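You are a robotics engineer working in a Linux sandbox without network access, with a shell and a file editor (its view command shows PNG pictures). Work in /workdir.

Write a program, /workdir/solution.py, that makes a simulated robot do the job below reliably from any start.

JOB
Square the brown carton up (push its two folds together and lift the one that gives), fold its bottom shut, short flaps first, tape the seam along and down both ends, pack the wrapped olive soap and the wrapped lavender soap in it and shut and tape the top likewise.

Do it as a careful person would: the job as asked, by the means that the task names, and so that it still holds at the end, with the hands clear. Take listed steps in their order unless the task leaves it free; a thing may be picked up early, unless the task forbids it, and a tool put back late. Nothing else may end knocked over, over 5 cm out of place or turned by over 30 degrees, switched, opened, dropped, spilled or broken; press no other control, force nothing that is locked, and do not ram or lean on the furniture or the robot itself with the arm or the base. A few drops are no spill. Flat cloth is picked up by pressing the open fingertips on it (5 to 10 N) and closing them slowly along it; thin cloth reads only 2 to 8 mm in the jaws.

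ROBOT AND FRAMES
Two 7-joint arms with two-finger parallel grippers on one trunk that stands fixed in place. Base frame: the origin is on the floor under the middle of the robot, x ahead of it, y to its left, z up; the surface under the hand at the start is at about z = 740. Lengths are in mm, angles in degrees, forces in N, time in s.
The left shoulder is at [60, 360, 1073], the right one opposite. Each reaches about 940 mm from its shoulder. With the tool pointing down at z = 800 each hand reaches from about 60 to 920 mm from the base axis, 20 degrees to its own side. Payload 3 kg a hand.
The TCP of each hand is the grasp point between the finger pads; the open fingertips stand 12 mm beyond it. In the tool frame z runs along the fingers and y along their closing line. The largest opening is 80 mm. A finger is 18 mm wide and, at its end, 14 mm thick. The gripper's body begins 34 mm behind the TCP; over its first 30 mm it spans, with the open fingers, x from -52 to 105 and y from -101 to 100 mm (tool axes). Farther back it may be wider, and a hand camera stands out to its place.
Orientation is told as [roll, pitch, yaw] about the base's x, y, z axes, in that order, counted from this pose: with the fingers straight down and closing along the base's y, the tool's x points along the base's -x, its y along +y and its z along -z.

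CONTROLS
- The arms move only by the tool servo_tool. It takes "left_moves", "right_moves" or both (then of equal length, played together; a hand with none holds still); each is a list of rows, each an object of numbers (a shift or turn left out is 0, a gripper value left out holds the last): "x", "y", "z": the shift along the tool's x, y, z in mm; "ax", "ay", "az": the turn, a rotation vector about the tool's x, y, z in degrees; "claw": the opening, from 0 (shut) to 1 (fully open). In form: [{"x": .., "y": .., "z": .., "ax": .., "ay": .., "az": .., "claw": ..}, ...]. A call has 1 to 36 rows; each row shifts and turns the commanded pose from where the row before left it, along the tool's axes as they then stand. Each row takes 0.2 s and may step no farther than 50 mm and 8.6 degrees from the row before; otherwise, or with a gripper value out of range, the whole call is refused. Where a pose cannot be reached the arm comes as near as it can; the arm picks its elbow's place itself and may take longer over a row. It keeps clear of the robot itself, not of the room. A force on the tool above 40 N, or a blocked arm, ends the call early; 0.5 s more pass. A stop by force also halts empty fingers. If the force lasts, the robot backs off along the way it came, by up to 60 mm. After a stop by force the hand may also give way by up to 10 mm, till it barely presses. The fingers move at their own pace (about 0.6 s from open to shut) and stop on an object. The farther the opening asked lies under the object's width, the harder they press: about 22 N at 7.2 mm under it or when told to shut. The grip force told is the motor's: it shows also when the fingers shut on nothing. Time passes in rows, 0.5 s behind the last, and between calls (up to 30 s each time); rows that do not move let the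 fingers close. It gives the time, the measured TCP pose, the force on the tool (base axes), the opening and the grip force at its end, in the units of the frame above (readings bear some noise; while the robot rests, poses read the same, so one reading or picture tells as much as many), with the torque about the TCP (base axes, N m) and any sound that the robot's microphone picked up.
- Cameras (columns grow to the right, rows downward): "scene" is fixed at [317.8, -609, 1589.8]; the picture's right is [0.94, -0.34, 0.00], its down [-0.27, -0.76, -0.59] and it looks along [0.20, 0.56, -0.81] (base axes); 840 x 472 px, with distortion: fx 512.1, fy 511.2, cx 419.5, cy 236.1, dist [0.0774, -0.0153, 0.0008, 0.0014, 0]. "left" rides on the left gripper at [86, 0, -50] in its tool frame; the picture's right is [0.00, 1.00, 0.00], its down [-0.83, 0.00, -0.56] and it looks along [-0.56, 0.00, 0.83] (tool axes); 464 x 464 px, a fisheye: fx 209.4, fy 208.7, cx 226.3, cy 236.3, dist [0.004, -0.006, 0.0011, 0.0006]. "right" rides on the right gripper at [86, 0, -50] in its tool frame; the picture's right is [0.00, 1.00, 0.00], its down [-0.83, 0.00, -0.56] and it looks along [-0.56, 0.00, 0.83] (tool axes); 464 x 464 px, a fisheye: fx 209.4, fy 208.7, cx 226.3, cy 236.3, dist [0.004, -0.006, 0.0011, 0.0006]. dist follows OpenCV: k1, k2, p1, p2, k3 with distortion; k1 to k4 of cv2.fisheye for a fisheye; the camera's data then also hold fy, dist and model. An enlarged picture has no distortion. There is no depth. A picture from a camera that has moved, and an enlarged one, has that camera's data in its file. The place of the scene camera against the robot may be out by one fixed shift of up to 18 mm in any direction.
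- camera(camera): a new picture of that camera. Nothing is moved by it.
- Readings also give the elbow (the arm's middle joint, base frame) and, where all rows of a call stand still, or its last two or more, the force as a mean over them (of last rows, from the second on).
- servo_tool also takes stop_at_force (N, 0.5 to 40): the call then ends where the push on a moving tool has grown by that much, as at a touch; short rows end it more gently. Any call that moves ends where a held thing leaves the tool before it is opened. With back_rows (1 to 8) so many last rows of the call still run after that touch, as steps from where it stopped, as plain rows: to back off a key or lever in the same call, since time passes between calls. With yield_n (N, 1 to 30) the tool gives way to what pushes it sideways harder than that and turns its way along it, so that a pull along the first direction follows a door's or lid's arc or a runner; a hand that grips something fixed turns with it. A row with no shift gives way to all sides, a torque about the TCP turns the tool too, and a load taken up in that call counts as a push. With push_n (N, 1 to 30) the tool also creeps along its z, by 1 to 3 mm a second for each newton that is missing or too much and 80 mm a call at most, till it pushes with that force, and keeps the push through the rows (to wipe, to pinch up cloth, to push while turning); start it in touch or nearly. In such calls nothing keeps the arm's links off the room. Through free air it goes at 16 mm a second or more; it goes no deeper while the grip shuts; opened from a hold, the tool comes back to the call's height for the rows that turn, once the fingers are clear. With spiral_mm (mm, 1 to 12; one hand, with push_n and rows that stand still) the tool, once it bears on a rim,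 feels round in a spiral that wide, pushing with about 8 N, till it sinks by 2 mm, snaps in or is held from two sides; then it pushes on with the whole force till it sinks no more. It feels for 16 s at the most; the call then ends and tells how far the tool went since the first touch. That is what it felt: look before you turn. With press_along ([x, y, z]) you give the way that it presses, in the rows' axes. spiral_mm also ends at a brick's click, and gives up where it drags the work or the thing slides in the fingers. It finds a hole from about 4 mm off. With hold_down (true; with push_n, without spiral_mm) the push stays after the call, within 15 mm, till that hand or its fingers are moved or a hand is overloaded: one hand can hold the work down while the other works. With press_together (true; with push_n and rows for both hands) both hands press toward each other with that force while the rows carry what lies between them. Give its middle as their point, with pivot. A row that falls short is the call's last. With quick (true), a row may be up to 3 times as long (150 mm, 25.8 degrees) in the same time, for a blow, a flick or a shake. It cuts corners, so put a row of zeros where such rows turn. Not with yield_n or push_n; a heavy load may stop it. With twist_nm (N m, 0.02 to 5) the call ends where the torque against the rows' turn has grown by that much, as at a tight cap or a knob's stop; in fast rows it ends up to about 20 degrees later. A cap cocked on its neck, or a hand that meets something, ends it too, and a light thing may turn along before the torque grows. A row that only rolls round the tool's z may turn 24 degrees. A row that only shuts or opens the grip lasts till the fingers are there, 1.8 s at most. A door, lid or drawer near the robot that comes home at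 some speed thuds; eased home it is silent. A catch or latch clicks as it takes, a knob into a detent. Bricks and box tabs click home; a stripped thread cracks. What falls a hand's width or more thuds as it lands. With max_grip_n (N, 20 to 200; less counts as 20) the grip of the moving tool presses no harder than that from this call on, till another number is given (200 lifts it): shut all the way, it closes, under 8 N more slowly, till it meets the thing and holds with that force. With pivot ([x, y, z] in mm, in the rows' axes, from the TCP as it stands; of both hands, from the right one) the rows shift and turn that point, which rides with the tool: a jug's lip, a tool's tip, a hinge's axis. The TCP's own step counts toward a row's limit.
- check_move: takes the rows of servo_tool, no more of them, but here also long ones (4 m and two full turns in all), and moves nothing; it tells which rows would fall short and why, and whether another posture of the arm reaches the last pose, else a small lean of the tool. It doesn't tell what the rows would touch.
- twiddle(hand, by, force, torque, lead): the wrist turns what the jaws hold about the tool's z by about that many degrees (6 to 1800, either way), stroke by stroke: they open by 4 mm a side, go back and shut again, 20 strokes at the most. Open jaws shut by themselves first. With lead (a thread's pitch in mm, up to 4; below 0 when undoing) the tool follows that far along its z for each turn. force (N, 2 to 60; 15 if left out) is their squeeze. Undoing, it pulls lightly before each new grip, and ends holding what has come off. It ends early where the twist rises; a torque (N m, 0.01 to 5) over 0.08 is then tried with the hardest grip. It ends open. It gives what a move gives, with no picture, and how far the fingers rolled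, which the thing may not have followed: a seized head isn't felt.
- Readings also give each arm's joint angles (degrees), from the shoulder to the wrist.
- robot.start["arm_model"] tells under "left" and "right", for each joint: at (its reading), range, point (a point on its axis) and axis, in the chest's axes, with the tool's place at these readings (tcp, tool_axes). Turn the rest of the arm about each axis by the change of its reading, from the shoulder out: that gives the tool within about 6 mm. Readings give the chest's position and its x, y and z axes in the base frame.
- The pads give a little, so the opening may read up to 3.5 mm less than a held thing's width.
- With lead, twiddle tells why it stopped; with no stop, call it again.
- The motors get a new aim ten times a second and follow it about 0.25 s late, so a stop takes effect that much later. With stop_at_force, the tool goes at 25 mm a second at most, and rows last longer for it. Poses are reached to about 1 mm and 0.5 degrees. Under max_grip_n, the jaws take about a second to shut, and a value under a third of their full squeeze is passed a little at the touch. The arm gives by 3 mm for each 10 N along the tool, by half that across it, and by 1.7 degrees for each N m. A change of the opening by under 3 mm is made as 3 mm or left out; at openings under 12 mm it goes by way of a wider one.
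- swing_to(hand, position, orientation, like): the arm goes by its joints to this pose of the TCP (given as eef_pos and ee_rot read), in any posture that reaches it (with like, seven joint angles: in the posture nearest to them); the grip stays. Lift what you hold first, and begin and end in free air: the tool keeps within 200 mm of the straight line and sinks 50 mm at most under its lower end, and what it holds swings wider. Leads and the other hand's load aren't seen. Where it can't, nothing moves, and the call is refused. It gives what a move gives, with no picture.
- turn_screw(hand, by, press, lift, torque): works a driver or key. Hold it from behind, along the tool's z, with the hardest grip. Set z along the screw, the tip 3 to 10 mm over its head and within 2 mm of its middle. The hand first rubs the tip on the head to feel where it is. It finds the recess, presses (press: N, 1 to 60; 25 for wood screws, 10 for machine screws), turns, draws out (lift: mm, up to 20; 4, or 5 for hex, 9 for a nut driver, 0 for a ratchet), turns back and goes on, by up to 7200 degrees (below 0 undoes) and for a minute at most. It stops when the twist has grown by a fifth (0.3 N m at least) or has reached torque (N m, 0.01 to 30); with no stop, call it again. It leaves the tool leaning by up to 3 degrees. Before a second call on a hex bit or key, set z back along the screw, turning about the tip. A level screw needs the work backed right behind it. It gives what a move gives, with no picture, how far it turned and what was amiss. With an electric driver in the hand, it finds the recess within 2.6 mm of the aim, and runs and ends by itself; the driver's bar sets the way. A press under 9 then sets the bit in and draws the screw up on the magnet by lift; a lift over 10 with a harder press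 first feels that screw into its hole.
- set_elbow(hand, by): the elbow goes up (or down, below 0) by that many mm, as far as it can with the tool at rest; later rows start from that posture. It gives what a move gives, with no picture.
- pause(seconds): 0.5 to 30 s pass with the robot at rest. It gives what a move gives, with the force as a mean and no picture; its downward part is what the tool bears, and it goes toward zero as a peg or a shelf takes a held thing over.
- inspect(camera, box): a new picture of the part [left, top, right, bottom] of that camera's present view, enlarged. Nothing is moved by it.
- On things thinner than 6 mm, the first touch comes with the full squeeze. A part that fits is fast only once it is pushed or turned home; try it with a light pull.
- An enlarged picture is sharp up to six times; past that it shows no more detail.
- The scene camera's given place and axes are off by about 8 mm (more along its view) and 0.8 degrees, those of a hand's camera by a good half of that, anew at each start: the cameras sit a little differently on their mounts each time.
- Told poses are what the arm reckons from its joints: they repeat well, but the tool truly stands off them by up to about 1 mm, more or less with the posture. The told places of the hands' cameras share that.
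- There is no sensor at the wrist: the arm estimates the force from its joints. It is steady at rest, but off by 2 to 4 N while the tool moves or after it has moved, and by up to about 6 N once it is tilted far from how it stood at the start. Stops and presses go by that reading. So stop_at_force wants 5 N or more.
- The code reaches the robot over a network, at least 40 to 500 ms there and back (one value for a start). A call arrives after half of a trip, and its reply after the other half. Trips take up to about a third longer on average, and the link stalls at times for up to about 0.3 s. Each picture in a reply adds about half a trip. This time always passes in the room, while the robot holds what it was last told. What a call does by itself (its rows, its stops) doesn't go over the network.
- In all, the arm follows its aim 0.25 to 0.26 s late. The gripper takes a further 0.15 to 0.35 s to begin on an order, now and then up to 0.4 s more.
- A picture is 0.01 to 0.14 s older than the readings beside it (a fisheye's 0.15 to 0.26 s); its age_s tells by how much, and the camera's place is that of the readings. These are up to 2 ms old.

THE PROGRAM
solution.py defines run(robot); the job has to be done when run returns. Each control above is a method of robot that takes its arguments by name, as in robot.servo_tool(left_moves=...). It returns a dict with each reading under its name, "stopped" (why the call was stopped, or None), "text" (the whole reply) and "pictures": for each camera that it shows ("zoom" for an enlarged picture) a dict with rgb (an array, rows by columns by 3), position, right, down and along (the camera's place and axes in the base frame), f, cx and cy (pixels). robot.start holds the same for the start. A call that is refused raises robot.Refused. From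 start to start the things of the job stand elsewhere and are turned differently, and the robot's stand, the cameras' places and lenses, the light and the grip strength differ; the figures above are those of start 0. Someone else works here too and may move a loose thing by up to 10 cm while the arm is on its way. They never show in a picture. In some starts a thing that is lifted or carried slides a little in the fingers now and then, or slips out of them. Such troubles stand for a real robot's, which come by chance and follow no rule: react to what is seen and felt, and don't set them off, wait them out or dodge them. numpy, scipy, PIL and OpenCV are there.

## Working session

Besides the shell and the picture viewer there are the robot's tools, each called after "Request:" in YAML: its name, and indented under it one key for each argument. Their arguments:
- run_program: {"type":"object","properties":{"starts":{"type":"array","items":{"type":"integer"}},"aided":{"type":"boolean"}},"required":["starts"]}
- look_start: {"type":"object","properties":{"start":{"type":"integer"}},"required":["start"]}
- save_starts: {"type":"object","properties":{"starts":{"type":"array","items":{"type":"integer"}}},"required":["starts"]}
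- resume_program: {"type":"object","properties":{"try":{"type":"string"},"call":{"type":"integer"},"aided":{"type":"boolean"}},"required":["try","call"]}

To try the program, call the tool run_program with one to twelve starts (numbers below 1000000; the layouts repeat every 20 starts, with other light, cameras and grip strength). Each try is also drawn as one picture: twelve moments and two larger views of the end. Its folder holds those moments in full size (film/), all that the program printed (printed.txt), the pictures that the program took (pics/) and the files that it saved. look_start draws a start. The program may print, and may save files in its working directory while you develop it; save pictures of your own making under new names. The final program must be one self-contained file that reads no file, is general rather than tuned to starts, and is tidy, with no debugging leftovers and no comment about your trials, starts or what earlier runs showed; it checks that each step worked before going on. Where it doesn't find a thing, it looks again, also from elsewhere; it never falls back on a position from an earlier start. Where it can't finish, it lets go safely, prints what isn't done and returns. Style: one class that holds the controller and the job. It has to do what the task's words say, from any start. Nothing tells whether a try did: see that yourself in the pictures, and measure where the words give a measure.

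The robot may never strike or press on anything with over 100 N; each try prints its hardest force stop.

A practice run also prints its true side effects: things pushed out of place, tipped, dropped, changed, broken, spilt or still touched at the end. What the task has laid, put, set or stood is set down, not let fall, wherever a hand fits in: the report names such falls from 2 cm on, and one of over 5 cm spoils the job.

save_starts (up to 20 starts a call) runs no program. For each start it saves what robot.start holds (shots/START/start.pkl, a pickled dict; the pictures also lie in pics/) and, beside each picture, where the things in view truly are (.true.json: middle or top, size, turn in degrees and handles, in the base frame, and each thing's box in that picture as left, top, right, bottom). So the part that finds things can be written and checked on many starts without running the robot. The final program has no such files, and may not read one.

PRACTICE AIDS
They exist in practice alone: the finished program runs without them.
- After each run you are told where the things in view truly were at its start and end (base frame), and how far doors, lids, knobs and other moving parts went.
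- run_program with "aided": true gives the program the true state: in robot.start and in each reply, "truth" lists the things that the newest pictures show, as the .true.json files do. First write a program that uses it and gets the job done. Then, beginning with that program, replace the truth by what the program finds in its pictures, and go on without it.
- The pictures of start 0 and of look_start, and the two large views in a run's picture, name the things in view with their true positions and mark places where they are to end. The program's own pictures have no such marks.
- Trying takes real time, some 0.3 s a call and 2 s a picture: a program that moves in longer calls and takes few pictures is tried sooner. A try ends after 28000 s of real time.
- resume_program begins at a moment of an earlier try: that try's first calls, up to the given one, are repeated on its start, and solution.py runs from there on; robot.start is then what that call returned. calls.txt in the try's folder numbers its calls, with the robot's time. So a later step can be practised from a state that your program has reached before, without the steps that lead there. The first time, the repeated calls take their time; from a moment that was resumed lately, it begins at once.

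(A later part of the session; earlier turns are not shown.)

```bash
cd /workdir; cat src/a_head.py src/b_ctl.py
```

```text
"""Square up a flat carton, shut and tape its bottom, pack two soaps, shut and tape its top.

Lengths are in mm, angles in degrees, forces in N. A pose is a pair (position, rotation matrix).
A thing's place is (x, y, yaw). The hand cameras do all the seeing.
"""
import contextlib
import functools
import itertools
import math
import re

import cv2
import numpy as np
from scipy.optimize import least_squares, minimize
from scipy.spatial.transform import Rotation

X, Y, Z = np.eye(3)
TOOL_DOWN = np.diag([-1.0, 1.0, -1.0])
HANDS = {'left': 1, 'right': -1}
SHOULDERS = {'left': (60, 360), 'right': (60, -360)}
TABLE = 740.0
FINGERTIP = (0, 0, 12)

# The carton: outer half length and half width, crease to crease height, length of a flap.
HALF_LENGTH, HALF_WIDTH, HEIGHT, FLAP = 113.0, 78.0, 101.0, 76.0
END_WALL = 150.0
SOAP = (120.0, 52.0, 40.0)
# Width and height of a soap lying flat and on its edge, and the benefit of the doubt that each is given.
SOAP_LIES = ((SOAP[1], SOAP[2], 0.03), (SOAP[2], SOAP[1], 0.0))
# In the tape gun's frame: where it is held, and the middle of its roller. The hand leans back over the
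# handle: that lengthens the pads' bite on it and leaves the gun next to no room to droop.
GUN_GRIP, GUN_ROLLER, GUN_LEAN = (-40.0, -17.0, 30.0), (141.3, -50.3, 26.0), 17.0
# Roll and pitch of a fallen gun: on either side, leaning on something, or on its edge in one of three ways.
GUN_LIES = ((0, 0), (180, 0), (0, 40), (180, 40), (90, -7), (-90, -21), (-90, 49))

# Colours as (log red/green, log blue/green), counted from those of the table top.
COLOURS = {'table': (0.0, 0.0), 'grey': (0.15, 0.14), 'floor': (0.26, 0.04), 'card': (0.34, -0.18),
           'olive': (-0.37, -0.26), 'lavender': (0.49, 0.69), 'red': (1.05, -0.04), 'roll': (0.58, -0.6)}
CELL = 4.0
MAP_X, MAP_Y = np.arange(120, 1000, CELL), np.arange(-950, 750, CELL)


def vec(*values):
    return np.array(values, float)


def unit(v):
    return np.asarray(v, float) / np.linalg.norm(v)


def rot(axis, degrees):
    return Rotation.from_rotvec(unit(axis) * math.radians(degrees)).as_matrix()


def sin(degrees):
    return math.sin(math.radians(degrees))


def cos(degrees):
    return math.cos(math.radians(degrees))


def wrap(angle, period=360):
    return (angle + period / 2) % period - period / 2


def heading(v):
    return math.degrees(math.atan2(v[1], v[0]))


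def angle_between(a, b):
    return math.degrees(Rotation.from_matrix(a.T @ b).magnitude())


def axes(z, x):
    """The rotation with this z axis and an x axis as near as can be to the one given."""
    z = unit(z)
    x = unit(x - np.dot(x, z) * z)
    return np.column_stack([x, np.cross(z, x), z])


def down(yaw):
    return rot(Z, yaw) @ TOOL_DOWN


def wrist_yaw(hand, rotation):
    """The yaw of a hand whose fingers point down, counted within the turn that its wrist can make."""
    return wrap(heading(-rotation[:, 0]) + 60 * HANDS[hand]) - 60 * HANDS[hand]


def leaning(hand, degrees):
    """Fingers closing along x, the camera on the hand's own side, the wrist leaning out to that side."""
    return rot(X, -HANDS[hand] * degrees) @ down(-90 * HANDS[hand])


def level(roll):
    """Fingers pointing to the robot's left, the camera rolled by this much from the top toward the front."""
    return rot(Y, roll) @ axes(Y, Z)


def raised(pose, height):
    return pose[0] + Z * height, pose[1]


def tip(point, rotation, offset=FINGERTIP):
    """The pose that puts this point of the tool on that point of the room."""
    return point - rotation @ vec(*offset), rotation


def stretched(hand, point, rotation, offset=FINGERTIP):
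    """The same, with the wrist leaning back toward the shoulder as far as the reach asks."""
    out = vec(*point[:2] - SHOULDERS[hand], 0)
    return tip(point, rot(np.cross(out, Z), np.clip((np.linalg.norm(out) - 760) / 3.5, 0, 20)) @ rotation, offset)


def overhead(hand, point, height):
    """The point at this height over the table that is nearest to being over the one given, and within easy reach."""
    out = point[:2] - SHOULDERS[hand]
    return vec(*SHOULDERS[hand] + unit(out) * np.clip(np.linalg.norm(out), 300, 720), TABLE + height)


def placed(place, points, z=TABLE):
    """Points given in a thing's own frame, in the base frame."""
    c, s = cos(place[2]), sin(place[2])
    return np.asarray(points, float) @ vec((c, s, 0), (-s, c, 0), (0, 0, 1)) + vec(place[0], place[1], z)


def block(xs, ys, zs):
    return vec(*itertools.product(xs, ys, zs))


def disc(x, y, radius, zs):
    return vec(*((x + radius * cos(a), y + radius * sin(a), z) for a in range(0, 360, 15) for z in zs))


def flat_shape(place):
    """The flat carton about its middle; x runs from the fold of the lower layer to the one that lifts."""
    return [placed(place, block((-186, 186), (-51, 51), (1, 10))),
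            placed(place, block((-182, 182), (-126, 126), (2, 11)))]


def tube_shape(place):
    """The carton lying on a long wall, about that wall's middle; place[3] is the end walls' angle."""
    x, z = END_WALL * cos(place[3]), 6 + END_WALL * sin(place[3])
    corners = ((-HALF_LENGTH, 0), (HALF_LENGTH, 0), (x - HALF_LENGTH, z), (x + HALF_LENGTH, z))
    return [placed(place, [(a, y, b) for a, b in corners for y in (-125, 125)])]


def standing_shape(place, rim, left=90, right=90, short=90, skew=0):
    """The standing carton, x along its seam.

    The angles tell how far its upper flaps are folded in, and how far its end walls stand askew.
    """
    parts = [block((-HALF_LENGTH, HALF_LENGTH), (-HALF_WIDTH, HALF_WIDTH), (TABLE - rim, 1))]
    short = min(short, 90)
    for side, long in ((1, min(left, 90)), (-1, min(right, 90))):
        parts.append(vec(*((x, side * (HALF_WIDTH - 1 - r * sin(long)), r * cos(long))
                           for x in (-107, 107) for r in (0, FLAP))))
        parts.append(vec(*((side * (HALF_LENGTH - 1 - r * sin(short)), y, r * cos(short) - 4)
                           for y in (-72, 72) for r in (0, FLAP))))
    shear = vec((1, 0, 0), (sin(skew), cos(skew), 0), (0, 0, 1))
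    return [placed(place, part @ shear, rim) for part in parts]


def soap_shape(place, width=SOAP[1], height=SOAP[2], foot=TABLE):
    """The band of a soap's wrapper and its two coloured ends."""
    return [placed(place, block(span, (-width / 2, width / 2), (0, height)), foot)
            for span in ((-31, 31), (-SOAP[0] / 2, -31), (31, SOAP[0] / 2))]


@functools.cache
def gun_parts():
    """In the tape gun's frame: its side plate, roll, hub and handle, and the tape on its way to the roller."""
    plate = vec(*((u, v, 0) for u, v in ((-39, -35), (-39, 22), (66, 23), (152, -45), (145, -61))))
    tape = vec(*((u, v, z) for u, v in ((82, 35), (131, -56)) for z in (2, 50)))
    handle = block((-153, -27), (-28, -6), (12, 46))
    return [plate, disc(36, 10, 52.5, (2, 50)), disc(36, 10, 30, (50, 57)), handle, tape]


def gun_pose(place, roll=0, pitch=0):
    """The pose of a gun that touches the table, rolled about its handle and with the handle raised by these angles."""
    turn = rot(Z, place[2]) @ rot(Y, pitch) @ rot(X, roll)
    return vec(*place[:2], TABLE - (np.vstack(gun_parts()) @ turn[2]).min()), turn


def gun_shape(place):
    origin, turn = gun_pose(place, *place[3:])
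    return [origin + part @ turn.T for part in gun_parts()]


def pixels(view, points):
    """Where points of the room fall in a fisheye picture."""
    local = (np.asarray(points, float) - view['position']) @ view['axes']
    r = np.hypot(local[..., 0], local[..., 1]) + 1e-9
    t = np.arctan2(r, local[..., 2])
    k = view['dist']
    gain = t * (1 + t ** 2 * (k[0] + t ** 2 * (k[1] + t ** 2 * (k[2] + t ** 2 * k[3])))) / r
    return local[..., :2] * gain[..., None] * view['focal'] + view['centre']


def sample(view, points, layer):
    """A layer of the picture at a grid of points, and which of them the picture shows."""
    uv = pixels(view, points).astype(np.float32)
    shown = (np.linalg.norm(uv - view['centre'], axis=-1) < 218) & (uv[..., 1] < view['centre'][1] + 52)
    return cv2.remap(view[layer], uv[..., 0], uv[..., 1], cv2.INTER_LINEAR), shown


def likeness(chroma, names):
    """From -1 to 1: how much nearer each pixel is to one of these colours than to any other."""
    gaps = {name: np.linalg.norm(chroma - vec(*colour), axis=-1) for name, colour in COLOURS.items()}
    own = np.min([gaps[name] for name in names], axis=0)
    other = np.min([gap for name, gap in gaps.items() if name not in names], axis=0)
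    return np.clip((other - own) / 0.15, -1, 1)


def map_points(z):
    return np.stack(np.broadcast_arrays(MAP_X[:, None], MAP_Y[None, :], float(z)), axis=-1)


def cells(points):
    """Points of the room as (column, row) of the table's map."""
    points = np.asarray(points, float)
    return np.rint(np.stack([points[..., 1] - MAP_Y[0], points[..., 0] - MAP_X[0]], -1) / CELL).astype(np.int32)


def footprint(parts):
    """The cells of the map that these convex parts cover."""
    mask = np.zeros((len(MAP_X), len(MAP_Y)), np.uint8)
    for part in parts:
        cv2.fillConvexPoly(mask, cv2.convexHull(cells(part)), 1)
    return mask


def depth(mask):
    """How far each cell lies within a mask; below zero outside it."""
    return CELL * (cv2.distanceTransform(mask, cv2.DIST_L2, 5) - cv2.distanceTransform(1 - mask, cv2.DIST_L2, 5))


def room(field, place, xs, ys):
    """The least value of a map over a rectangle in a thing's own frame."""
    grid = np.stack(np.meshgrid(np.linspace(*xs, 12), np.linspace(*ys, 12), [0]), -1).reshape(-1, 3)
    column, row = cells(placed(place, grid)).T
    return field[row.clip(0, len(MAP_X) - 1), column.clip(0, len(MAP_Y) - 1)].min()


def blobs(mask):
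    """The connected patches of a mask over the map, largest first, each as an array of (x, y)."""
    count, labels, stats, _ = cv2.connectedComponentsWithStats(mask.astype(np.uint8))
    order = sorted(range(1, count), key=lambda k: -stats[k, cv2.CC_STAT_AREA])[:6]
    return [np.argwhere(labels == k) * CELL + (MAP_X[0], MAP_Y[0]) for k in order]


def long_axis(points):
    """The place of the smallest rectangle round these points, its length and its width."""
    (x, y), (a, b), turn = cv2.minAreaRect(points.astype(np.float32))
    return vec(x, y, turn if a > b else turn + 90), max(a, b), min(a, b)


class Packer:
    """Drives the two arms and does the job; a step that fails raises RuntimeError, a lost thing LookupError."""

    def __init__(self, robot):
        self.robot = robot
        self.state = dict(robot.start)
        self.aim = {hand: self.pose(hand) for hand in HANDS}
        self.heard = []
        self.mount = {hand: np.zeros(6) for hand in HANDS}
        self.table_colour = {}
        self.ground = self.fixtures = self.obstacles = self.spot = self.sweep = None
        self.carton = self.tube = self.gun = self.gun_home = None
        self.soaps = {}
        self.rim = TABLE + FLAP + HEIGHT
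        self.long_flaps = np.zeros(2)
        self.short_flaps = self.skew = self.gun_slip = 0.0

    # ---- moving ----

    def call(self, control, **arguments):
        reply = getattr(self.robot, control)(**arguments)
        self.state.update(reply)
        for line in reply['text'].splitlines():
            if 'heard' in line:
                self.heard += re.findall(r'\b(?:rip|snap)\b', line)
        dbg_reply(self, control, reply)  #D
        return reply

    def pose(self, hand):
        turn = Rotation.from_euler('xyz', self.state[hand + '_ee_rot'], degrees=True).as_matrix()
        return vec(*self.state[hand + '_eef_pos']), turn @ TOOL_DOWN

    def force(self, hand):
        return vec(*self.state[hand + '_wrist_force'])

    def squeeze(self):
        """How hard the hands press on what lies between them."""
        return (self.force('left')[1] - self.force('right')[1]) / 2

    def width(self, hand):
        return self.state[hand + '_width']

    def grips(self, hand):
        """Whether the hand is shut on something thicker than card."""
        return self.width(hand) > 10 and self.state[hand + '_grip_force'] > 10

    def move(self, left=None, right=None, step=35, loaded=False, opening=None, again=True, **options):
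        """Take one hand or both through lists of poses; tells whether they got through unstopped.

        The arms give under load, so a loaded move goes on from the last aim and not from the measured pose.
        A jolt may trip the force limit, so after such a stop the rest of the way is tried once more, slowly.
        """
        ways = {hand: way for hand, way in (('left', left), ('right', right)) if way}
        if not loaded:
            self.aim.update({hand: self.pose(hand) for hand in ways})
        tracks = {hand: [self.aim[hand]] for hand in ways}
        for goals in zip(*ways.values()):
            legs = [(track, *track[-1], *goal) for track, goal in zip(tracks.values(), goals)]
            count = max(math.ceil(max(np.linalg.norm(q - p) / step, angle_between(a, b) / 7, 1))
                        for _, p, a, q, b in legs)
            for track, p, a, q, b in legs:
                turn = Rotation.from_matrix(a.T @ b).as_rotvec()
                track += [(p + (q - p) * k / count, a @ Rotation.from_rotvec(turn * k / count).as_matrix())
                          for k in range(1, count + 1)]
        for first in range(0, len(next(iter(tracks.values()))) - 1, 36):
            parts = {hand: track[first:first + 37] for hand, track in tracks.items()}
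            moves = {hand + '_moves': self.rows(part, opening) for hand, part in parts.items()}
            reply = self.call('servo_tool', **moves, **options)
            if reply['stopped'] or 'out of reach' in reply['text']:
                self.aim.update({hand: self.pose(hand) for hand in ways})
                jolt = re.search(r'row (\d+).*passed its limit', reply['stopped'] or '')
                if not jolt or not again or 'stop_at_force' in options:
                    return False
                rest = {hand: track[first + int(jolt[1]) - 1:] for hand, track in tracks.items()}
                return self.move(**rest, step=min(step, 6), opening=opening, again=False, **options)
            self.aim.update({hand: part[-1] for hand, part in parts.items()})
        return True

    @staticmethod
    def rows(track, opening):
        rows = []
        for (p, a), (q, b) in zip(track, track[1:]):
            steps = (*a.T @ (q - p), *Rotation.from_matrix(a.T @ b).as_rotvec(degrees=True))
            rows.append(dict(zip(('x', 'y', 'z', 'ax', 'ay', 'az'), map(float, steps))))
            if opening is not None:
                rows[-1]['claw'] = opening / 80
        return rows

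    def go(self, hand, *way, **options):
        self.need(self.move(**{hand: way}, **options), f'the {hand} hand does not get through')

    def both(self, pairs, **options):
        self.need(self.move(*zip(*pairs), **options), 'the hands do not get through')

    def glide(self, hand, pose, **options):
        """Move a hand whose fingers point down, turning it the way round that its wrist allows."""
        position, rotation = self.pose(hand)
        yaw = (wrist_yaw(hand, rotation) + wrist_yaw(hand, pose[1])) / 2
        return self.move(**{hand: [((position + pose[0]) / 2, down(yaw)), pose]}, **options)

    def swing(self, hand, pose, elbow_out=0):
        """Go through free air by the joints, into the posture with the elbow up, or that many degrees out."""
        side, bearing = HANDS[hand], heading(pose[0][:2] - SHOULDERS[hand])
        like = [-side * bearing - elbow_out, 15, elbow_out, 120, 0, 55, side * (wrist_yaw(hand, pose[1]) - bearing)]
        angles = Rotation.from_matrix(pose[1] @ TOOL_DOWN).as_euler('xyz', degrees=True)
        for _ in range(2):
            try:
                return not self.call('swing_to', hand=hand, position=pose[0].tolist(), orientation=angles.tolist(),
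                                     like=like)['stopped']
            except self.robot.Refused:
                print('   REFUSED', hand, pose[0], str(__import__('sys').exc_info()[1])[:200]); dbg_q(self, 'q')  #D
                if not self.glide(hand, pose):
                    return False
        return True

    def feel(self, hand, *way, force, **options):
        """Move a hand till it meets something; tells whether it did."""
        through = self.move(**{hand: way}, stop_at_force=force, **options)
        self.need(through or self.state['stopped'], f'the {hand} hand cannot reach')
        return not through

    def shifted(self, hand, *shift):
        position, rotation = self.pose(hand)
        return position + vec(*shift), rotation

    def lifted(self, hand, z):
        """A hand's pose taken straight up or down to this height."""
        return self.shifted(hand, 0, 0, z - self.pose(hand)[0][2])

    def jaws(self, opening, *hands):
        self.call('servo_tool', **{hand + '_moves': [{'claw': opening / 80}, {}, {}] for hand in hands})

    @staticmethod
    def need(condition, trouble):
        if not condition:
            raise RuntimeError(trouble)

    # ---- seeing ----

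    def look(self, *hands):
        """A view from each of these hands' cameras, taken at rest."""
        self.call('pause', seconds=0.5)
        return [self.view(hand, self.call('camera', camera=hand)['pictures'][hand]) for hand in hands]

    def view(self, hand, picture):
        smooth = cv2.GaussianBlur(picture['rgb'].astype(np.float32), (0, 0), 0.7) + 2
        chroma = np.log(smooth[..., ::2] / smooth[..., 1:2])
        if hand not in self.table_colour:
            middle = chroma[40:280, 80:390].reshape(-1, 2)
            colour = np.median(middle[middle[:, 0] < -0.06], axis=0)
            for _ in range(4):
                colour = np.median(middle[np.linalg.norm(middle - colour, axis=1) < 0.1], axis=0)
            self.table_colour[hand] = colour
        told = np.column_stack([picture['right'], picture['down'], picture['along']])
        view = {'hand': hand, 'told': (vec(*picture['position']), Rotation.from_matrix(told).as_matrix()),
                'focal': vec(picture['f'], picture['fy']), 'centre': vec(picture['cx'], picture['cy']),
                'dist': vec(*picture['dist']), 'chroma': chroma - self.table_colour[hand],
                'grey': cv2.cvtColor(picture['rgb'], cv2.COLOR_RGB2GRAY)}
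        return self.mounted(view, self.mount[hand])

    @staticmethod
    def mounted(view, error):
        """The view with its camera shifted and turned on its mount by this much."""
        position, told = view['told']
        turn = Rotation.from_rotvec(np.radians(error[3:])).as_matrix()
        return dict(view, position=position + told @ error[:3], axes=told @ turn)

    def calibrate(self, views):
        """Find how each camera sits on its mount: rays to the same detail in two views must meet."""
        sift, found = cv2.SIFT_create(1500, contrastThreshold=0.02, enable_precise_upscale=True), []
        for view in views:
            mask = np.zeros_like(view['grey'])
            cv2.circle(mask, tuple(int(c) for c in view['centre']), 210, 255, -1)
            mask[int(view['centre'][1]) + 50:] = 0
            points, marks = sift.detectAndCompute(view['grey'], mask)
            flat = (vec(*(point.pt for point in points)) - view['centre']) / view['focal']
            flat = cv2.fisheye.undistortPoints(flat[:, None], np.eye(3), view['dist'])[:, 0]
            rays = np.column_stack([flat, np.ones(len(flat))])
            found.append((rays / np.linalg.norm(rays, axis=1, keepdims=True), marks))
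        pairs = []
        for i, j in itertools.combinations(range(len(views)), 2):
            good = [(a.queryIdx, a.trainIdx) for a, b in cv2.BFMatcher().knnMatch(found[i][1], found[j][1], k=2)
                    if a.distance < 0.75 * b.distance]
            if good:
                pairs.append((i, j, found[i][0][[a for a, _ in good]], found[j][0][[b for _, b in good]]))

        def misses(errors):
            cameras = [self.mounted(view, errors[:6] if view['hand'] == 'left' else errors[6:]) for view in views]
            result = []
            for i, j, first, second in pairs:
                a, b = first @ cameras[i]['axes'].T, second @ cameras[j]['axes'].T
                base = unit(cameras[j]['position'] - cameras[i]['position'])
                across_a, across_b = np.cross(base, a), np.cross(base, b)
                result.append(210 * np.sum(across_a * b, 1) / np.sqrt(np.sum(across_a ** 2 + across_b ** 2, 1)))
            return np.concatenate(result)

        errors, spread = np.zeros(12), np.tile([4, 4, 4, 0.4, 0.4, 0.4], 2)
        for limit in (7, 1.5, 0.8):
            keep = np.abs(misses(errors)) < limit
            errors = least_squares(lambda e: np.concatenate([misses(e)[keep], 0.5 * e / spread]), errors,
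                                   loss='soft_l1', f_scale=0.3, x_scale=spread).x
        print('calib', keep.sum(), len(keep), np.std(misses(errors)[keep]).round(2), errors.round(2).tolist())  #D
        self.need(keep.sum() > 40, 'the cameras see too little detail to be calibrated')
        self.mount = {'left': errors[:6], 'right': errors[6:]}
        return [self.mounted(view, self.mount[view['hand']]) for view in views]

    @staticmethod
    def fit(views, colours, shape, guess, steps, plain=0):
        """Move a shape (convex parts, the first few plain ones of other colours) till it best covers these colours.

        It starts from the guess, or from the best of several. Gives the shape's parameters and a grade up to 1:
        the share of it that has the colour, less that of its surround.
        """
        guesses, steps, frames = np.atleast_2d(vec(*guess)), vec(*steps), []
        corners = np.vstack([part for guess in guesses for part in shape(guess)])
        middle = (corners.min(0) + corners.max(0)) / 2
        radius = np.linalg.norm(corners - middle, axis=1).max() + 3 * steps[0]
        for view in views:
            facing = axes(middle - view['position'], view['axes'][:, 0])
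            focal = 170 * np.linalg.norm(middle - view['position']) / radius
            grid = (np.arange(400) - 200) / focal
            rays = np.stack(np.broadcast_arrays(grid[None, :], grid[:, None], 1.0), -1) @ facing.T
            chroma, shown = sample(view, view['position'] + rays, 'chroma')
            frames.append((view['position'], facing, focal, (likeness(chroma, colours) * shown).astype(np.float32)))

        def outlines(values):
            parts = shape(values)
            for position, facing, focal, weight in frames:
                mask = np.zeros(weight.shape, np.uint8)
                for k in np.argsort([-np.linalg.norm(part.mean(0) - position) for part in parts]):
                    local = (parts[k] - position) @ facing
                    uv = np.rint(16 * (local[:, :2] / np.maximum(local[:, 2:], 10) * focal + 200)).astype(np.int32)
                    cv2.fillConvexPoly(mask, cv2.convexHull(uv), int(k >= plain), shift=4)
                yield mask, weight

        def cost(values):
            return -sum(float(weight[mask > 0].sum()) for mask, weight in outlines(values))

        guess = min(guesses, key=cost)
        for scale in (1, 0.4, 0.15):
            simplex = np.vstack([guess, guess + np.diag(steps * scale)])
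            guess = minimize(cost, guess, method='Nelder-Mead',
                             options={'initial_simplex': simplex, 'xatol': 0.1, 'fatol': 1e9}).x
        inside, around = [], []
        for mask, weight in outlines(guess):
            inside.append(weight[(mask > 0) & (weight != 0)] > 0)
            around.append(weight[(cv2.dilate(mask, np.ones((21, 21))) > cv2.dilate(mask, np.ones((7, 7))))] > 0)
        inside, around = np.concatenate(inside), np.concatenate(around)
        return guess, inside.mean() - around.mean() if len(inside) > 500 else 0.0

    @staticmethod
    def plan(views, colours, z):
        """For each cell of the map, at height z: how many views show these colours there, and how many see it."""
        hits = seen = 0
        for view in views:
            chroma, shown = sample(view, map_points(z), 'chroma')
            hits, seen = hits + (shown & (likeness(chroma, colours) > 0)), seen + shown
        return hits, seen

    def patches(self, views, colours, z, bridge=1):
        """The patches that have these colours at height z in most of the views that see them."""
        hits, seen = self.plan(views, colours, z)
        mask = cv2.morphologyEx((hits > 0.6 * seen).astype(np.uint8), cv2.MORPH_OPEN, np.ones((2, 2)))
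        return blobs(cv2.morphologyEx(mask, cv2.MORPH_CLOSE, np.ones((bridge, bridge))))

    def find_flat(self, views):
        """The flat carton's place; the slots between its upper flaps tell its two folds apart."""
        for patch in self.patches(views, ['card'], TABLE + 10, bridge=4)[:2]:
            guess, length, width = long_axis(patch)
            if length < 250 or width < 150:
                continue
            place, grade = self.fit(views, ['card'], flat_shape, guess, (12, 12, 5))
            if grade > 0.7:
                strip = np.stack(np.meshgrid(np.arange(-60, 61), np.r_[-115:-60, 60:115], [10]), -1)[:, :, 0]
                shade = 0
                for view in views:
                    grey, shown = sample(view, placed(place, strip), 'grey')
                    shade = shade + (grey * shown).sum(0) / np.maximum(shown.sum(0), 1) * shown.all(1).mean()
                return place + vec(0, 0, 0 if shade[15:36].min() < shade[85:106].min() else 180)
        return None

    def find_soap(self, views, name, yaw=-60, foot=TABLE):
        """A soap's place, its yaw counted nearest to the one given, and the height that it lies with.

        It is easily hidden, so the one view that shows it best decides.
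        """
        fits = []
        for view in views:
            ends = [end.mean(0) for end in self.patches([view], [name], foot + 30)[:4] if len(end) > 12]
            for (a, b), (width, height, bonus) in itertools.product(itertools.combinations(ends, 2), SOAP_LIES):
                if 70 < np.linalg.norm(a - b) < 115:
                    shape = functools.partial(soap_shape, width=width, height=height, foot=foot)
                    place, grade = self.fit([view], [name], shape, (*(a + b) / 2, heading(a - b)), (6, 6, 6), plain=1)
                    distance = np.linalg.norm(vec(*place[:2], foot) - view['position'])
                    if grade > 0.5:
                        fits.append((grade + bonus - distance / 1000, height, place))
        if not fits:
            return None
        _, height, place = max(fits, key=lambda f: f[0])
        return vec(*place[:2], yaw + wrap(place[2] - yaw, 180), height)

    def find_gun(self, views):
        """The place of the tape gun, if it lies flat and hub up."""
        for patch in self.patches(views, ['roll', 'red'], TABLE + 40, bridge=5)[:3]:
            gaps = np.linalg.norm(patch[:, None] - patch[::3], axis=2)
            roll = patch[(gaps < 52).sum(1).argmax()]
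            handle = max(patch - roll, key=np.linalg.norm)
            if np.linalg.norm(handle) > 100 and roll[1] < 150:
                yaw = heading(-handle) - 8
                guess = (*placed((*roll, yaw), (-36, -10, 0))[:2], yaw)
                place, grade = self.fit(views, ['roll', 'red'], lambda p: gun_shape(p)[1:], guess, (8, 8, 5))
                if 0.5 < grade < 0.8: print('  gun grade', round(grade, 2))  #D
                if grade > 0.72:
                    return vec(*place[:2], wrap(place[2]))
        return None

    def spot_gun(self, views):
        """Roughly where the tape gun is, however it lies: where most of its colours are on the bare table."""
        carton = depth(footprint(standing_shape(self.carton, self.rim)))
        within = (self.ground > -40) & (self.fixtures > 0) & (carton < -15)
        votes = 0
        for height in range(20, 121, 20):
            hits, seen = self.plan(views, ['roll', 'red'], TABLE + height)
            votes = votes + (within & (hits > 1) & (hits > 0.45 * seen))
        votes = cv2.GaussianBlur(votes.astype(np.float32), (0, 0), 45 / CELL)
        row, column = np.unravel_index(votes.argmax(), votes.shape)
        print('spot gun', MAP_X[row], MAP_Y[column], votes.max())  #D
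        return vec(MAP_X[row], MAP_Y[column], TABLE) if votes.max() > 0.3 else None

    def find_fallen_gun(self, views, near):
        """The tape gun's place, roll and pitch, whichever way it has come to lie or lean near this point."""
        def best(guesses):
            return self.fit(views, ['roll', 'red'], gun_shape, guesses, (15, 15, 8, 12, 8), plain=1)

        def around(lie):
            return [(*(near - gun_pose((0, 0, yaw), *lie)[1] @ (25, 0, 26))[:2] + shift, yaw, *lie)
                    for yaw in range(0, 360, 15) for shift in itertools.product((-35, 0, 35), repeat=2)]

        place, grade = best([best(around(lie))[0] for lie in GUN_LIES])
        print('  fallen', place, round(grade, 2))  #D
        return place if grade > 0.4 else None
```

```bash
cd /workdir; cat src/e_shut.py src/g_pack.py src/z_tail.py
```

```text
    # ---- turning the carton ----

    def fit_standing(self, views):
        """The standing carton's place, the angles of its flaps and its skew, and how well these fit."""
        found = vec(*self.carton, 0)
        for angles in (-42, 0, 46, 85), range(-54, 91, 12):
            guesses = [(*found[:3], *flaps, found[-1]) for flaps in itertools.product(angles, angles, (0, 90))]
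            found, grade = self.fit(views, ['card', 'roll'], lambda p: standing_shape(p, self.rim, *p[3:]),
                                    guesses, (12, 12, 5, -10, -10, 0, 6))
        return found, grade

    def see_standing(self):
        """Find the standing carton anew: flaps that lean in show from the sides, those that lean out from above.

        The left hand ends over the carton, the right one out of the way.
        """
        for _ in range(3):
            views = self.watch(self.carton, self.rim)
            self.both([[(self.at(0, 0, 250) - aside * Y, leaning(hand, 0)) for hand, aside in zip(HANDS, (35, 360))]])
            found, grade = self.fit_standing(views + self.look('left'))
            dbg_standing(self, found, grade)  #D
            if grade > 0.62:
                self.carton, self.long_flaps, self.short_flaps, self.skew = found[:3], found[3:5], *found[5:]
                return
            self.rise()
            for patch in self.patches(self.overview(2), ['card', 'roll'], self.rim, bridge=4)[:1]:
                x, y, yaw = long_axis(patch)[0]
                self.carton = vec(x, y, self.carton[2] + wrap(yaw - self.carton[2], 180))
        raise RuntimeError('the carton does not stand as it should')

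    def pinch(self, middle, half, yaw, roll, tilt=0):
        """The carton between the left fingertips, which are its pivot, and the open right ones, which roll it."""
        turn = rot(Z, yaw)
        return (tip(middle + turn @ Y * half, turn @ leaning('left', 55), (-9, 0, 12)),
                tip(middle - turn @ Y * half, turn @ rot(X, -tilt) @ level(roll), (9 * min(tilt, 1), 0, 12)))

    def take_carton(self, middle, half, yaw, roll):
        """Bring the hands down on both sides of the carton and press it between them."""
        self.go('right', (middle + (0, -160 - half, 210), level(-90 if roll > -120 else roll)), opening=80)
        self.jaws(0, 'left')
        self.both([self.pinch(middle + Z * 140, half + 85, yaw, roll), self.pinch(middle, half + 20, yaw, roll)])
        loose = self.squeeze()
        self.both([self.pinch(middle, half - 4.5, yaw, roll)], step=4, loaded=True)
        dbg(self, f'pinched {loose:.1f} {self.squeeze():.1f}')  #D
        self.need(self.squeeze() > loose + 3, 'the carton is not between the hands')

    def leave_carton(self, middle, half, yaw, roll, tilt=0):
        """Set the pressed carton down and take the hands away."""
        self.both([self.pinch(middle + Z * height, half - 4.5, yaw, roll, tilt) for height in (35, 0)],
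                  step=6, loaded=True)
        dbg(self, 'down')  #D
        self.both([self.pinch(middle, half + 20, yaw, roll, tilt)], step=5, loaded=True)
        self.both([self.pinch(middle + Z * 75, half + 85, yaw, min(roll, 30)),
                   self.pinch(middle + Z * 230, half + 130, yaw, -90)])

    def stand_on_top(self):
        """A quarter turn that brings the bottom flaps up."""
        yaw = wrap(self.tube[2] + 90)
        middle = placed(self.tube, (END_WALL / 2 * cos(self.tube[3]), 0, 88))
        self.take_carton(middle, HALF_LENGTH, yaw, -25)
        self.both([self.pinch(middle + Z * 80, HALF_LENGTH - 4.5, yaw, roll) for roll in (-25, 20, 65)],
                  step=10, loaded=True)
        self.leave_carton(vec(*middle[:2], TABLE + FLAP + HEIGHT / 2), HALF_LENGTH, yaw, 65)
        self.carton = vec(*placed((*middle[:2], yaw), (-10, 0, 0))[:2], yaw - 90)
        self.see_standing()

    def off_spot(self):
        return np.linalg.norm(self.carton[:2] - self.spot[:2]) > 35 or abs(self.carton[2] - self.spot[2]) > 11

    def steer(self):
        """Take the carton by a long flap and slide it round till it stands on the work spot, its seam along x."""
        start = vec(*self.carton[:2], wrap(self.carton[2] + 45, 180) - 45)

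        def by_flap(place, height=0):
            return placed(place, (0, HALF_WIDTH - 2, FLAP - 15 + height), self.rim), down(place[2])

        self.go('left', by_flap(start, 80), opening=45)
        self.go('left', by_flap(start), step=15)
        self.jaws(0, 'left')
        dbg(self, f"flap held {self.width('left')}")  #D
        self.need(self.width('left') > 1.5, 'the fingers miss the flap')
        self.go('left', *[by_flap(place) for place in np.linspace(start, self.spot, 16)[1:]], step=15, loaded=True)
        self.let_go('left', 40, 80)
        self.carton = self.spot.copy()
        self.see_standing()
        self.need(not self.off_spot(), 'the carton is not on the work spot')

    def regain(self):
        """Find the standing carton; if it has strayed, take it between the open fingertips and slide it back."""
        def flanking(place, across, height, lean):
            return [tip(placed(place, (45, side * across, height), self.rim), rot(Z, place[2]) @ leaning(hand, lean))
                    for hand, side in HANDS.items()]

        self.see_standing()
        self.carton[2] = wrap(self.carton[2], 180)
        if self.off_spot():
            # Flaps that are not folded in are in the way, and the hands have to lean farther to get under them.
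            height, lean = (-30, 30) if self.long_flaps.min() > 20 else (-45, 55)
            approach = (155, 110, 10), (145, -15, lean - 15), (100, height, lean)
            way = [flanking(place, HALF_WIDTH + 1, height, lean) for place in np.linspace(self.carton, self.spot, 9)]
            self.both([flanking(self.carton, *stage) for stage in approach], step=25, opening=80)
            self.both(way[:1], step=4, loaded=True)
            dbg(self, 'flanked'); dbg_q(self, 'q')  #D
            self.both(way[1:], step=8, loaded=True)
            dbg(self, 'back'); dbg_q(self, 'q')  #D
            self.carton = self.spot.copy()
            self.both([flanking(self.spot, *stage) for stage in approach[::-1]], step=15, loaded=True)
            self.see_standing()

    # ---- folding the flaps ----

    def at(self, along, across, height):
        """A point over the standing carton: along its seam, to the left of it, above its rim."""
        return placed(self.carton, (along, across, height), self.rim)

    def mirrored(self, across, height, lean, along=0):
        return [tip(self.at(side * along, side * across, height), rot(Z, self.carton[2]) @ leaning(hand, lean))
                for hand, side in HANDS.items()]

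    def spread_long_flaps(self):
        """Bend the long flaps outward, so that a hand fits between them, and draw the walls square by them."""
        shear = 75 * sin(self.skew)

        def pushing(angle, along):
            return self.mirrored(66 + 46 * sin(angle), 46 * cos(angle) + 4 * sin(angle), 20, along)

        square = -2 * np.sign(shear)
        self.both([self.mirrored(50, 120, 20, shear)], opening=0)
        self.both([self.mirrored(50, 46, 20, shear)], step=15)
        self.both([pushing(angle, np.interp(angle, (15, 60), (shear, square))) for angle in np.linspace(0, 85, 15)],
                  step=8, loaded=True)
        dbg(self, 'spread')  #D
        self.both([pushing(angle, square) for angle in (70, 50, 25)] + [self.mirrored(90, 130, 20)],
                  step=12, loaded=True)
        self.see_standing()
        self.need(self.long_flaps.max() < -22, 'the long flaps do not stay open')

    def fold_short_flaps(self):
        """Stroke both short flaps in at once, so far past flat that they spring back to flat.

        Each hand works with its inner finger and holds against the other: the carton slides easily.
        """
        def fingers(out, height):
            return [tip(self.at(side * out, 0, height), rot(Z, self.carton[2]) @ rot(Y, side * 10) @ leaning(hand, 0),
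                        (0, -54, 12)) for hand, side in HANDS.items()]

        def stroking(angle):
            radius = 62 - angle * 0.26
            return fingers(111.5 - radius * sin(angle) + 2 * cos(angle), radius * cos(angle) + 2 * sin(angle) - 4)

        self.both([fingers(135, 130), fingers(130, 60)], opening=80)
        dbg_q(self, 'q')  #D
        self.both([stroking(angle) for angle in range(0, 91, 10)] + [fingers(72, -36)], step=7, loaded=True)
        dbg(self, 'stroked')  #D
        self.both([fingers(90, -36)], step=4, loaded=True)
        dbg(self, 'creased')  #D
        self.both([fingers(72, -36), fingers(72, 25), fingers(90, 130)], step=12, loaded=True)
        self.see_standing()
        self.need(self.short_flaps > 45, 'the short flaps do not fold in')

    def fold_long_flaps(self):
        """Push both long flaps up from outside and down flat; they go down only if the short ones lie flat.

        The fingers lean out farther than the flaps, or they would lift the carton by the flaps' edges.
        A flap that is in already is pressed down from the first, to hold the carton against the other hand.
        """
        def pushing(angle):
            radius = 44 - angle / 40
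            return self.mirrored(76 - radius * sin(angle) + 6 * cos(angle), radius * cos(angle) + 4 * sin(angle),
                                 max(50 - angle / 2, 25))

        folding = [self.mirrored(165, 130, 50), self.mirrored(160, 42, 50), *map(pushing, range(0, 91, 6))]
        holding = [self.mirrored(70, 130, 25), self.mirrored(60, 60, 25)] + [self.mirrored(38, 1, 25)] * 16
        is_in = self.long_flaps > 20
        way = [[held[k] if is_in[k] else pushed[k] for k in range(2)] for pushed, held in zip(folding, holding)]
        self.both(way[:2], opening=0)
        if is_in.any():
            self.both([[way[2 if is_in[k] else 1][k] for k in range(2)]], step=4, loaded=True)
        self.both(way[2:] + [self.mirrored(34, height, 25) for height in (3, 1.5, 0)], step=7, loaded=True)
        dbg(self, 'long')  #D
        self.both([pushing(angle) for angle in (80, 65, 50)] + [self.mirrored(100, 130, 25)], step=12, loaded=True)
        self.see_standing()
        self.need(self.long_flaps.min() > 22 and self.long_flaps.mean() > 33, 'the long flaps do not fold in')

    def fold_flaps(self):
        """Fold the short flaps in and then the long ones, going on from however they stand."""
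        def attempt():
            if self.long_flaps.max() < 10 or self.short_flaps < 45:
                if self.long_flaps.max() > -22:
                    self.spread_long_flaps()
                self.fold_short_flaps()
            self.fold_long_flaps()

        self.persist(attempt, self.regain, tries=6)
    # ---- packing ----

    def turn_over(self):
        """A half turn that stands the carton on its taped bottom, and on the work spot again."""
        self.persist(lambda: self.take_carton(self.at(0, 0, -HEIGHT / 2 - 4), HALF_WIDTH, self.carton[2], -180),
                     self.regain)
        aloft, yaw = vec(*self.carton[:2], TABLE + 190), self.carton[2]
        self.both([self.pinch(aloft, HALF_WIDTH - 4.5, yaw, roll) for roll in range(-180, 1, 60)], step=10, loaded=True)
        self.leave_carton(vec(*self.spot[:2], TABLE + HEIGHT / 2 + 6), HALF_WIDTH, self.spot[2], 0, 18)
        self.carton, self.rim = self.spot.copy(), TABLE + HEIGHT + 2
        self.see_standing()

    def packed(self, name, floor):
        """Whether this soap is seen in the carton."""
        self.hover('left', self.carton - (0, 0, 90))
        views = self.look('left')
        for foot in (floor, TABLE + 3):
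            found = self.find_soap(views, name, foot=foot)
            print('inside', found, dbg_true(f'wrapped {name} soap'))  #D
            if found is not None and np.linalg.norm(found[:2] - self.carton[:2]) < 90:
                self.soaps[name] = found
                return True
        return False

    def pack_soap(self, name, floor):
        """Lay a soap across the middle of the carton, clear of the short flaps' swing."""
        def over(foot):
            return self.soap_grip(name, self.carton - (0, 0, 90), 30, foot)

        self.park_soap(name, packing=True)
        self.need(self.pick_soap(name, 30), 'the fingers lose the soap')
        self.go('left', self.shifted('left', 0, 15, self.rim + 60 - TABLE))
        self.need(self.swing('left', over(self.rim + 110), elbow_out=35), 'the soap does not get to the carton')
        self.go('left', over(self.rim), step=20)
        self.feel('left', over(TABLE), force=8, step=4)
        dbg(self, f'set {self.pose("left")[0][2] - over(0)[0][2]:.1f} {self.width("left")}'); dbg_q(self, 'q')  #D
        self.need(self.pose('left')[0][2] < over(floor + 18)[0][2], 'the soap does not go into the carton')
        self.jaws(64, 'left')
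        self.go('left', over(self.rim + 110), step=15)
        self.need(self.packed(name, floor), 'the soap is not seen in the carton')

    def pack(self):
        def pack_next():
            if not (strayed and self.packed(name, floor)):
                self.pack_soap(name, floor)

        def put_back():
            strayed.append(name)
            if self.grips('left'):
                self.swing('left', raised(self.soap_grip(name, self.soaps[name], 30), 220), elbow_out=20)
                self.set_soap(name, self.soaps[name], 30)
                self.rise()
            self.jaws(70, 'left')
            self.regain()

        self.persist(self.spread_long_flaps, self.regain)
        floor = TABLE + 3
        for name in sorted(self.soaps, key=lambda name: (self.soaps[name][3], self.soaps[name][0])):
            strayed = []
            self.persist(pack_next, put_back, tries=6)
            self.see_standing()
            floor += self.soaps[name][3]

    # ---- the job ----

    def persist(self, step, recover=None, tries=4):
        """Do a step; where it fails, take the hands up, take stock with recover and try again."""
        for left in reversed(range(tries)):
            try:
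                return step()
            except RuntimeError as trouble:
                if not left:
                    raise
                print(f'Trying again, as {trouble}.')
                self.rise()
                if recover:
                    recover()

    def shut_bottom(self):
        self.persist(self.stand_on_top, self.see_tube)
        self.persist(self.steer, self.see_standing)
        self.fold_flaps()

    def clear_hands(self):
        """Set down whatever the hands still hold, and take them up."""
        with contextlib.suppress(RuntimeError, LookupError, self.robot.Refused):
            if self.grips('right'):
                self.return_gun()
        for hand in filter(self.grips, HANDS):
            with contextlib.suppress(RuntimeError, self.robot.Refused):
                self.put_down(hand)
        with contextlib.suppress(self.robot.Refused):
            self.rise()

    def work(self):
        steps = [('finding the things', self.survey),
                 ('setting the soaps aside', lambda: self.persist(self.park_soaps)),
                 ('squaring the carton up', lambda: self.persist(self.square_up, self.see_lying)),
                 ('folding the bottom shut', self.shut_bottom),
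                 ('taping the bottom', self.tape),
                 ('turning the carton over', self.turn_over),
                 ('packing the soaps', self.pack),
                 ('folding the top shut', self.fold_flaps),
                 ('taping the top', self.tape)]
        steps = dbg_steps(self, steps)  #D
        try:
            while steps:
                steps[0][1]()
                dbg_save(self, steps[0][0])  #D
                steps.pop(0)
            print('The carton is packed and taped shut.')
        except (RuntimeError, LookupError, ValueError, self.robot.Refused) as trouble:
            dbg_fail(self, trouble)  #D
            print(f'Stopping, as {trouble}. Not done: ' + ', '.join(name for name, _ in steps) + '.')
        self.clear_hands()


def run(robot):
    Packer(robot).work()
```

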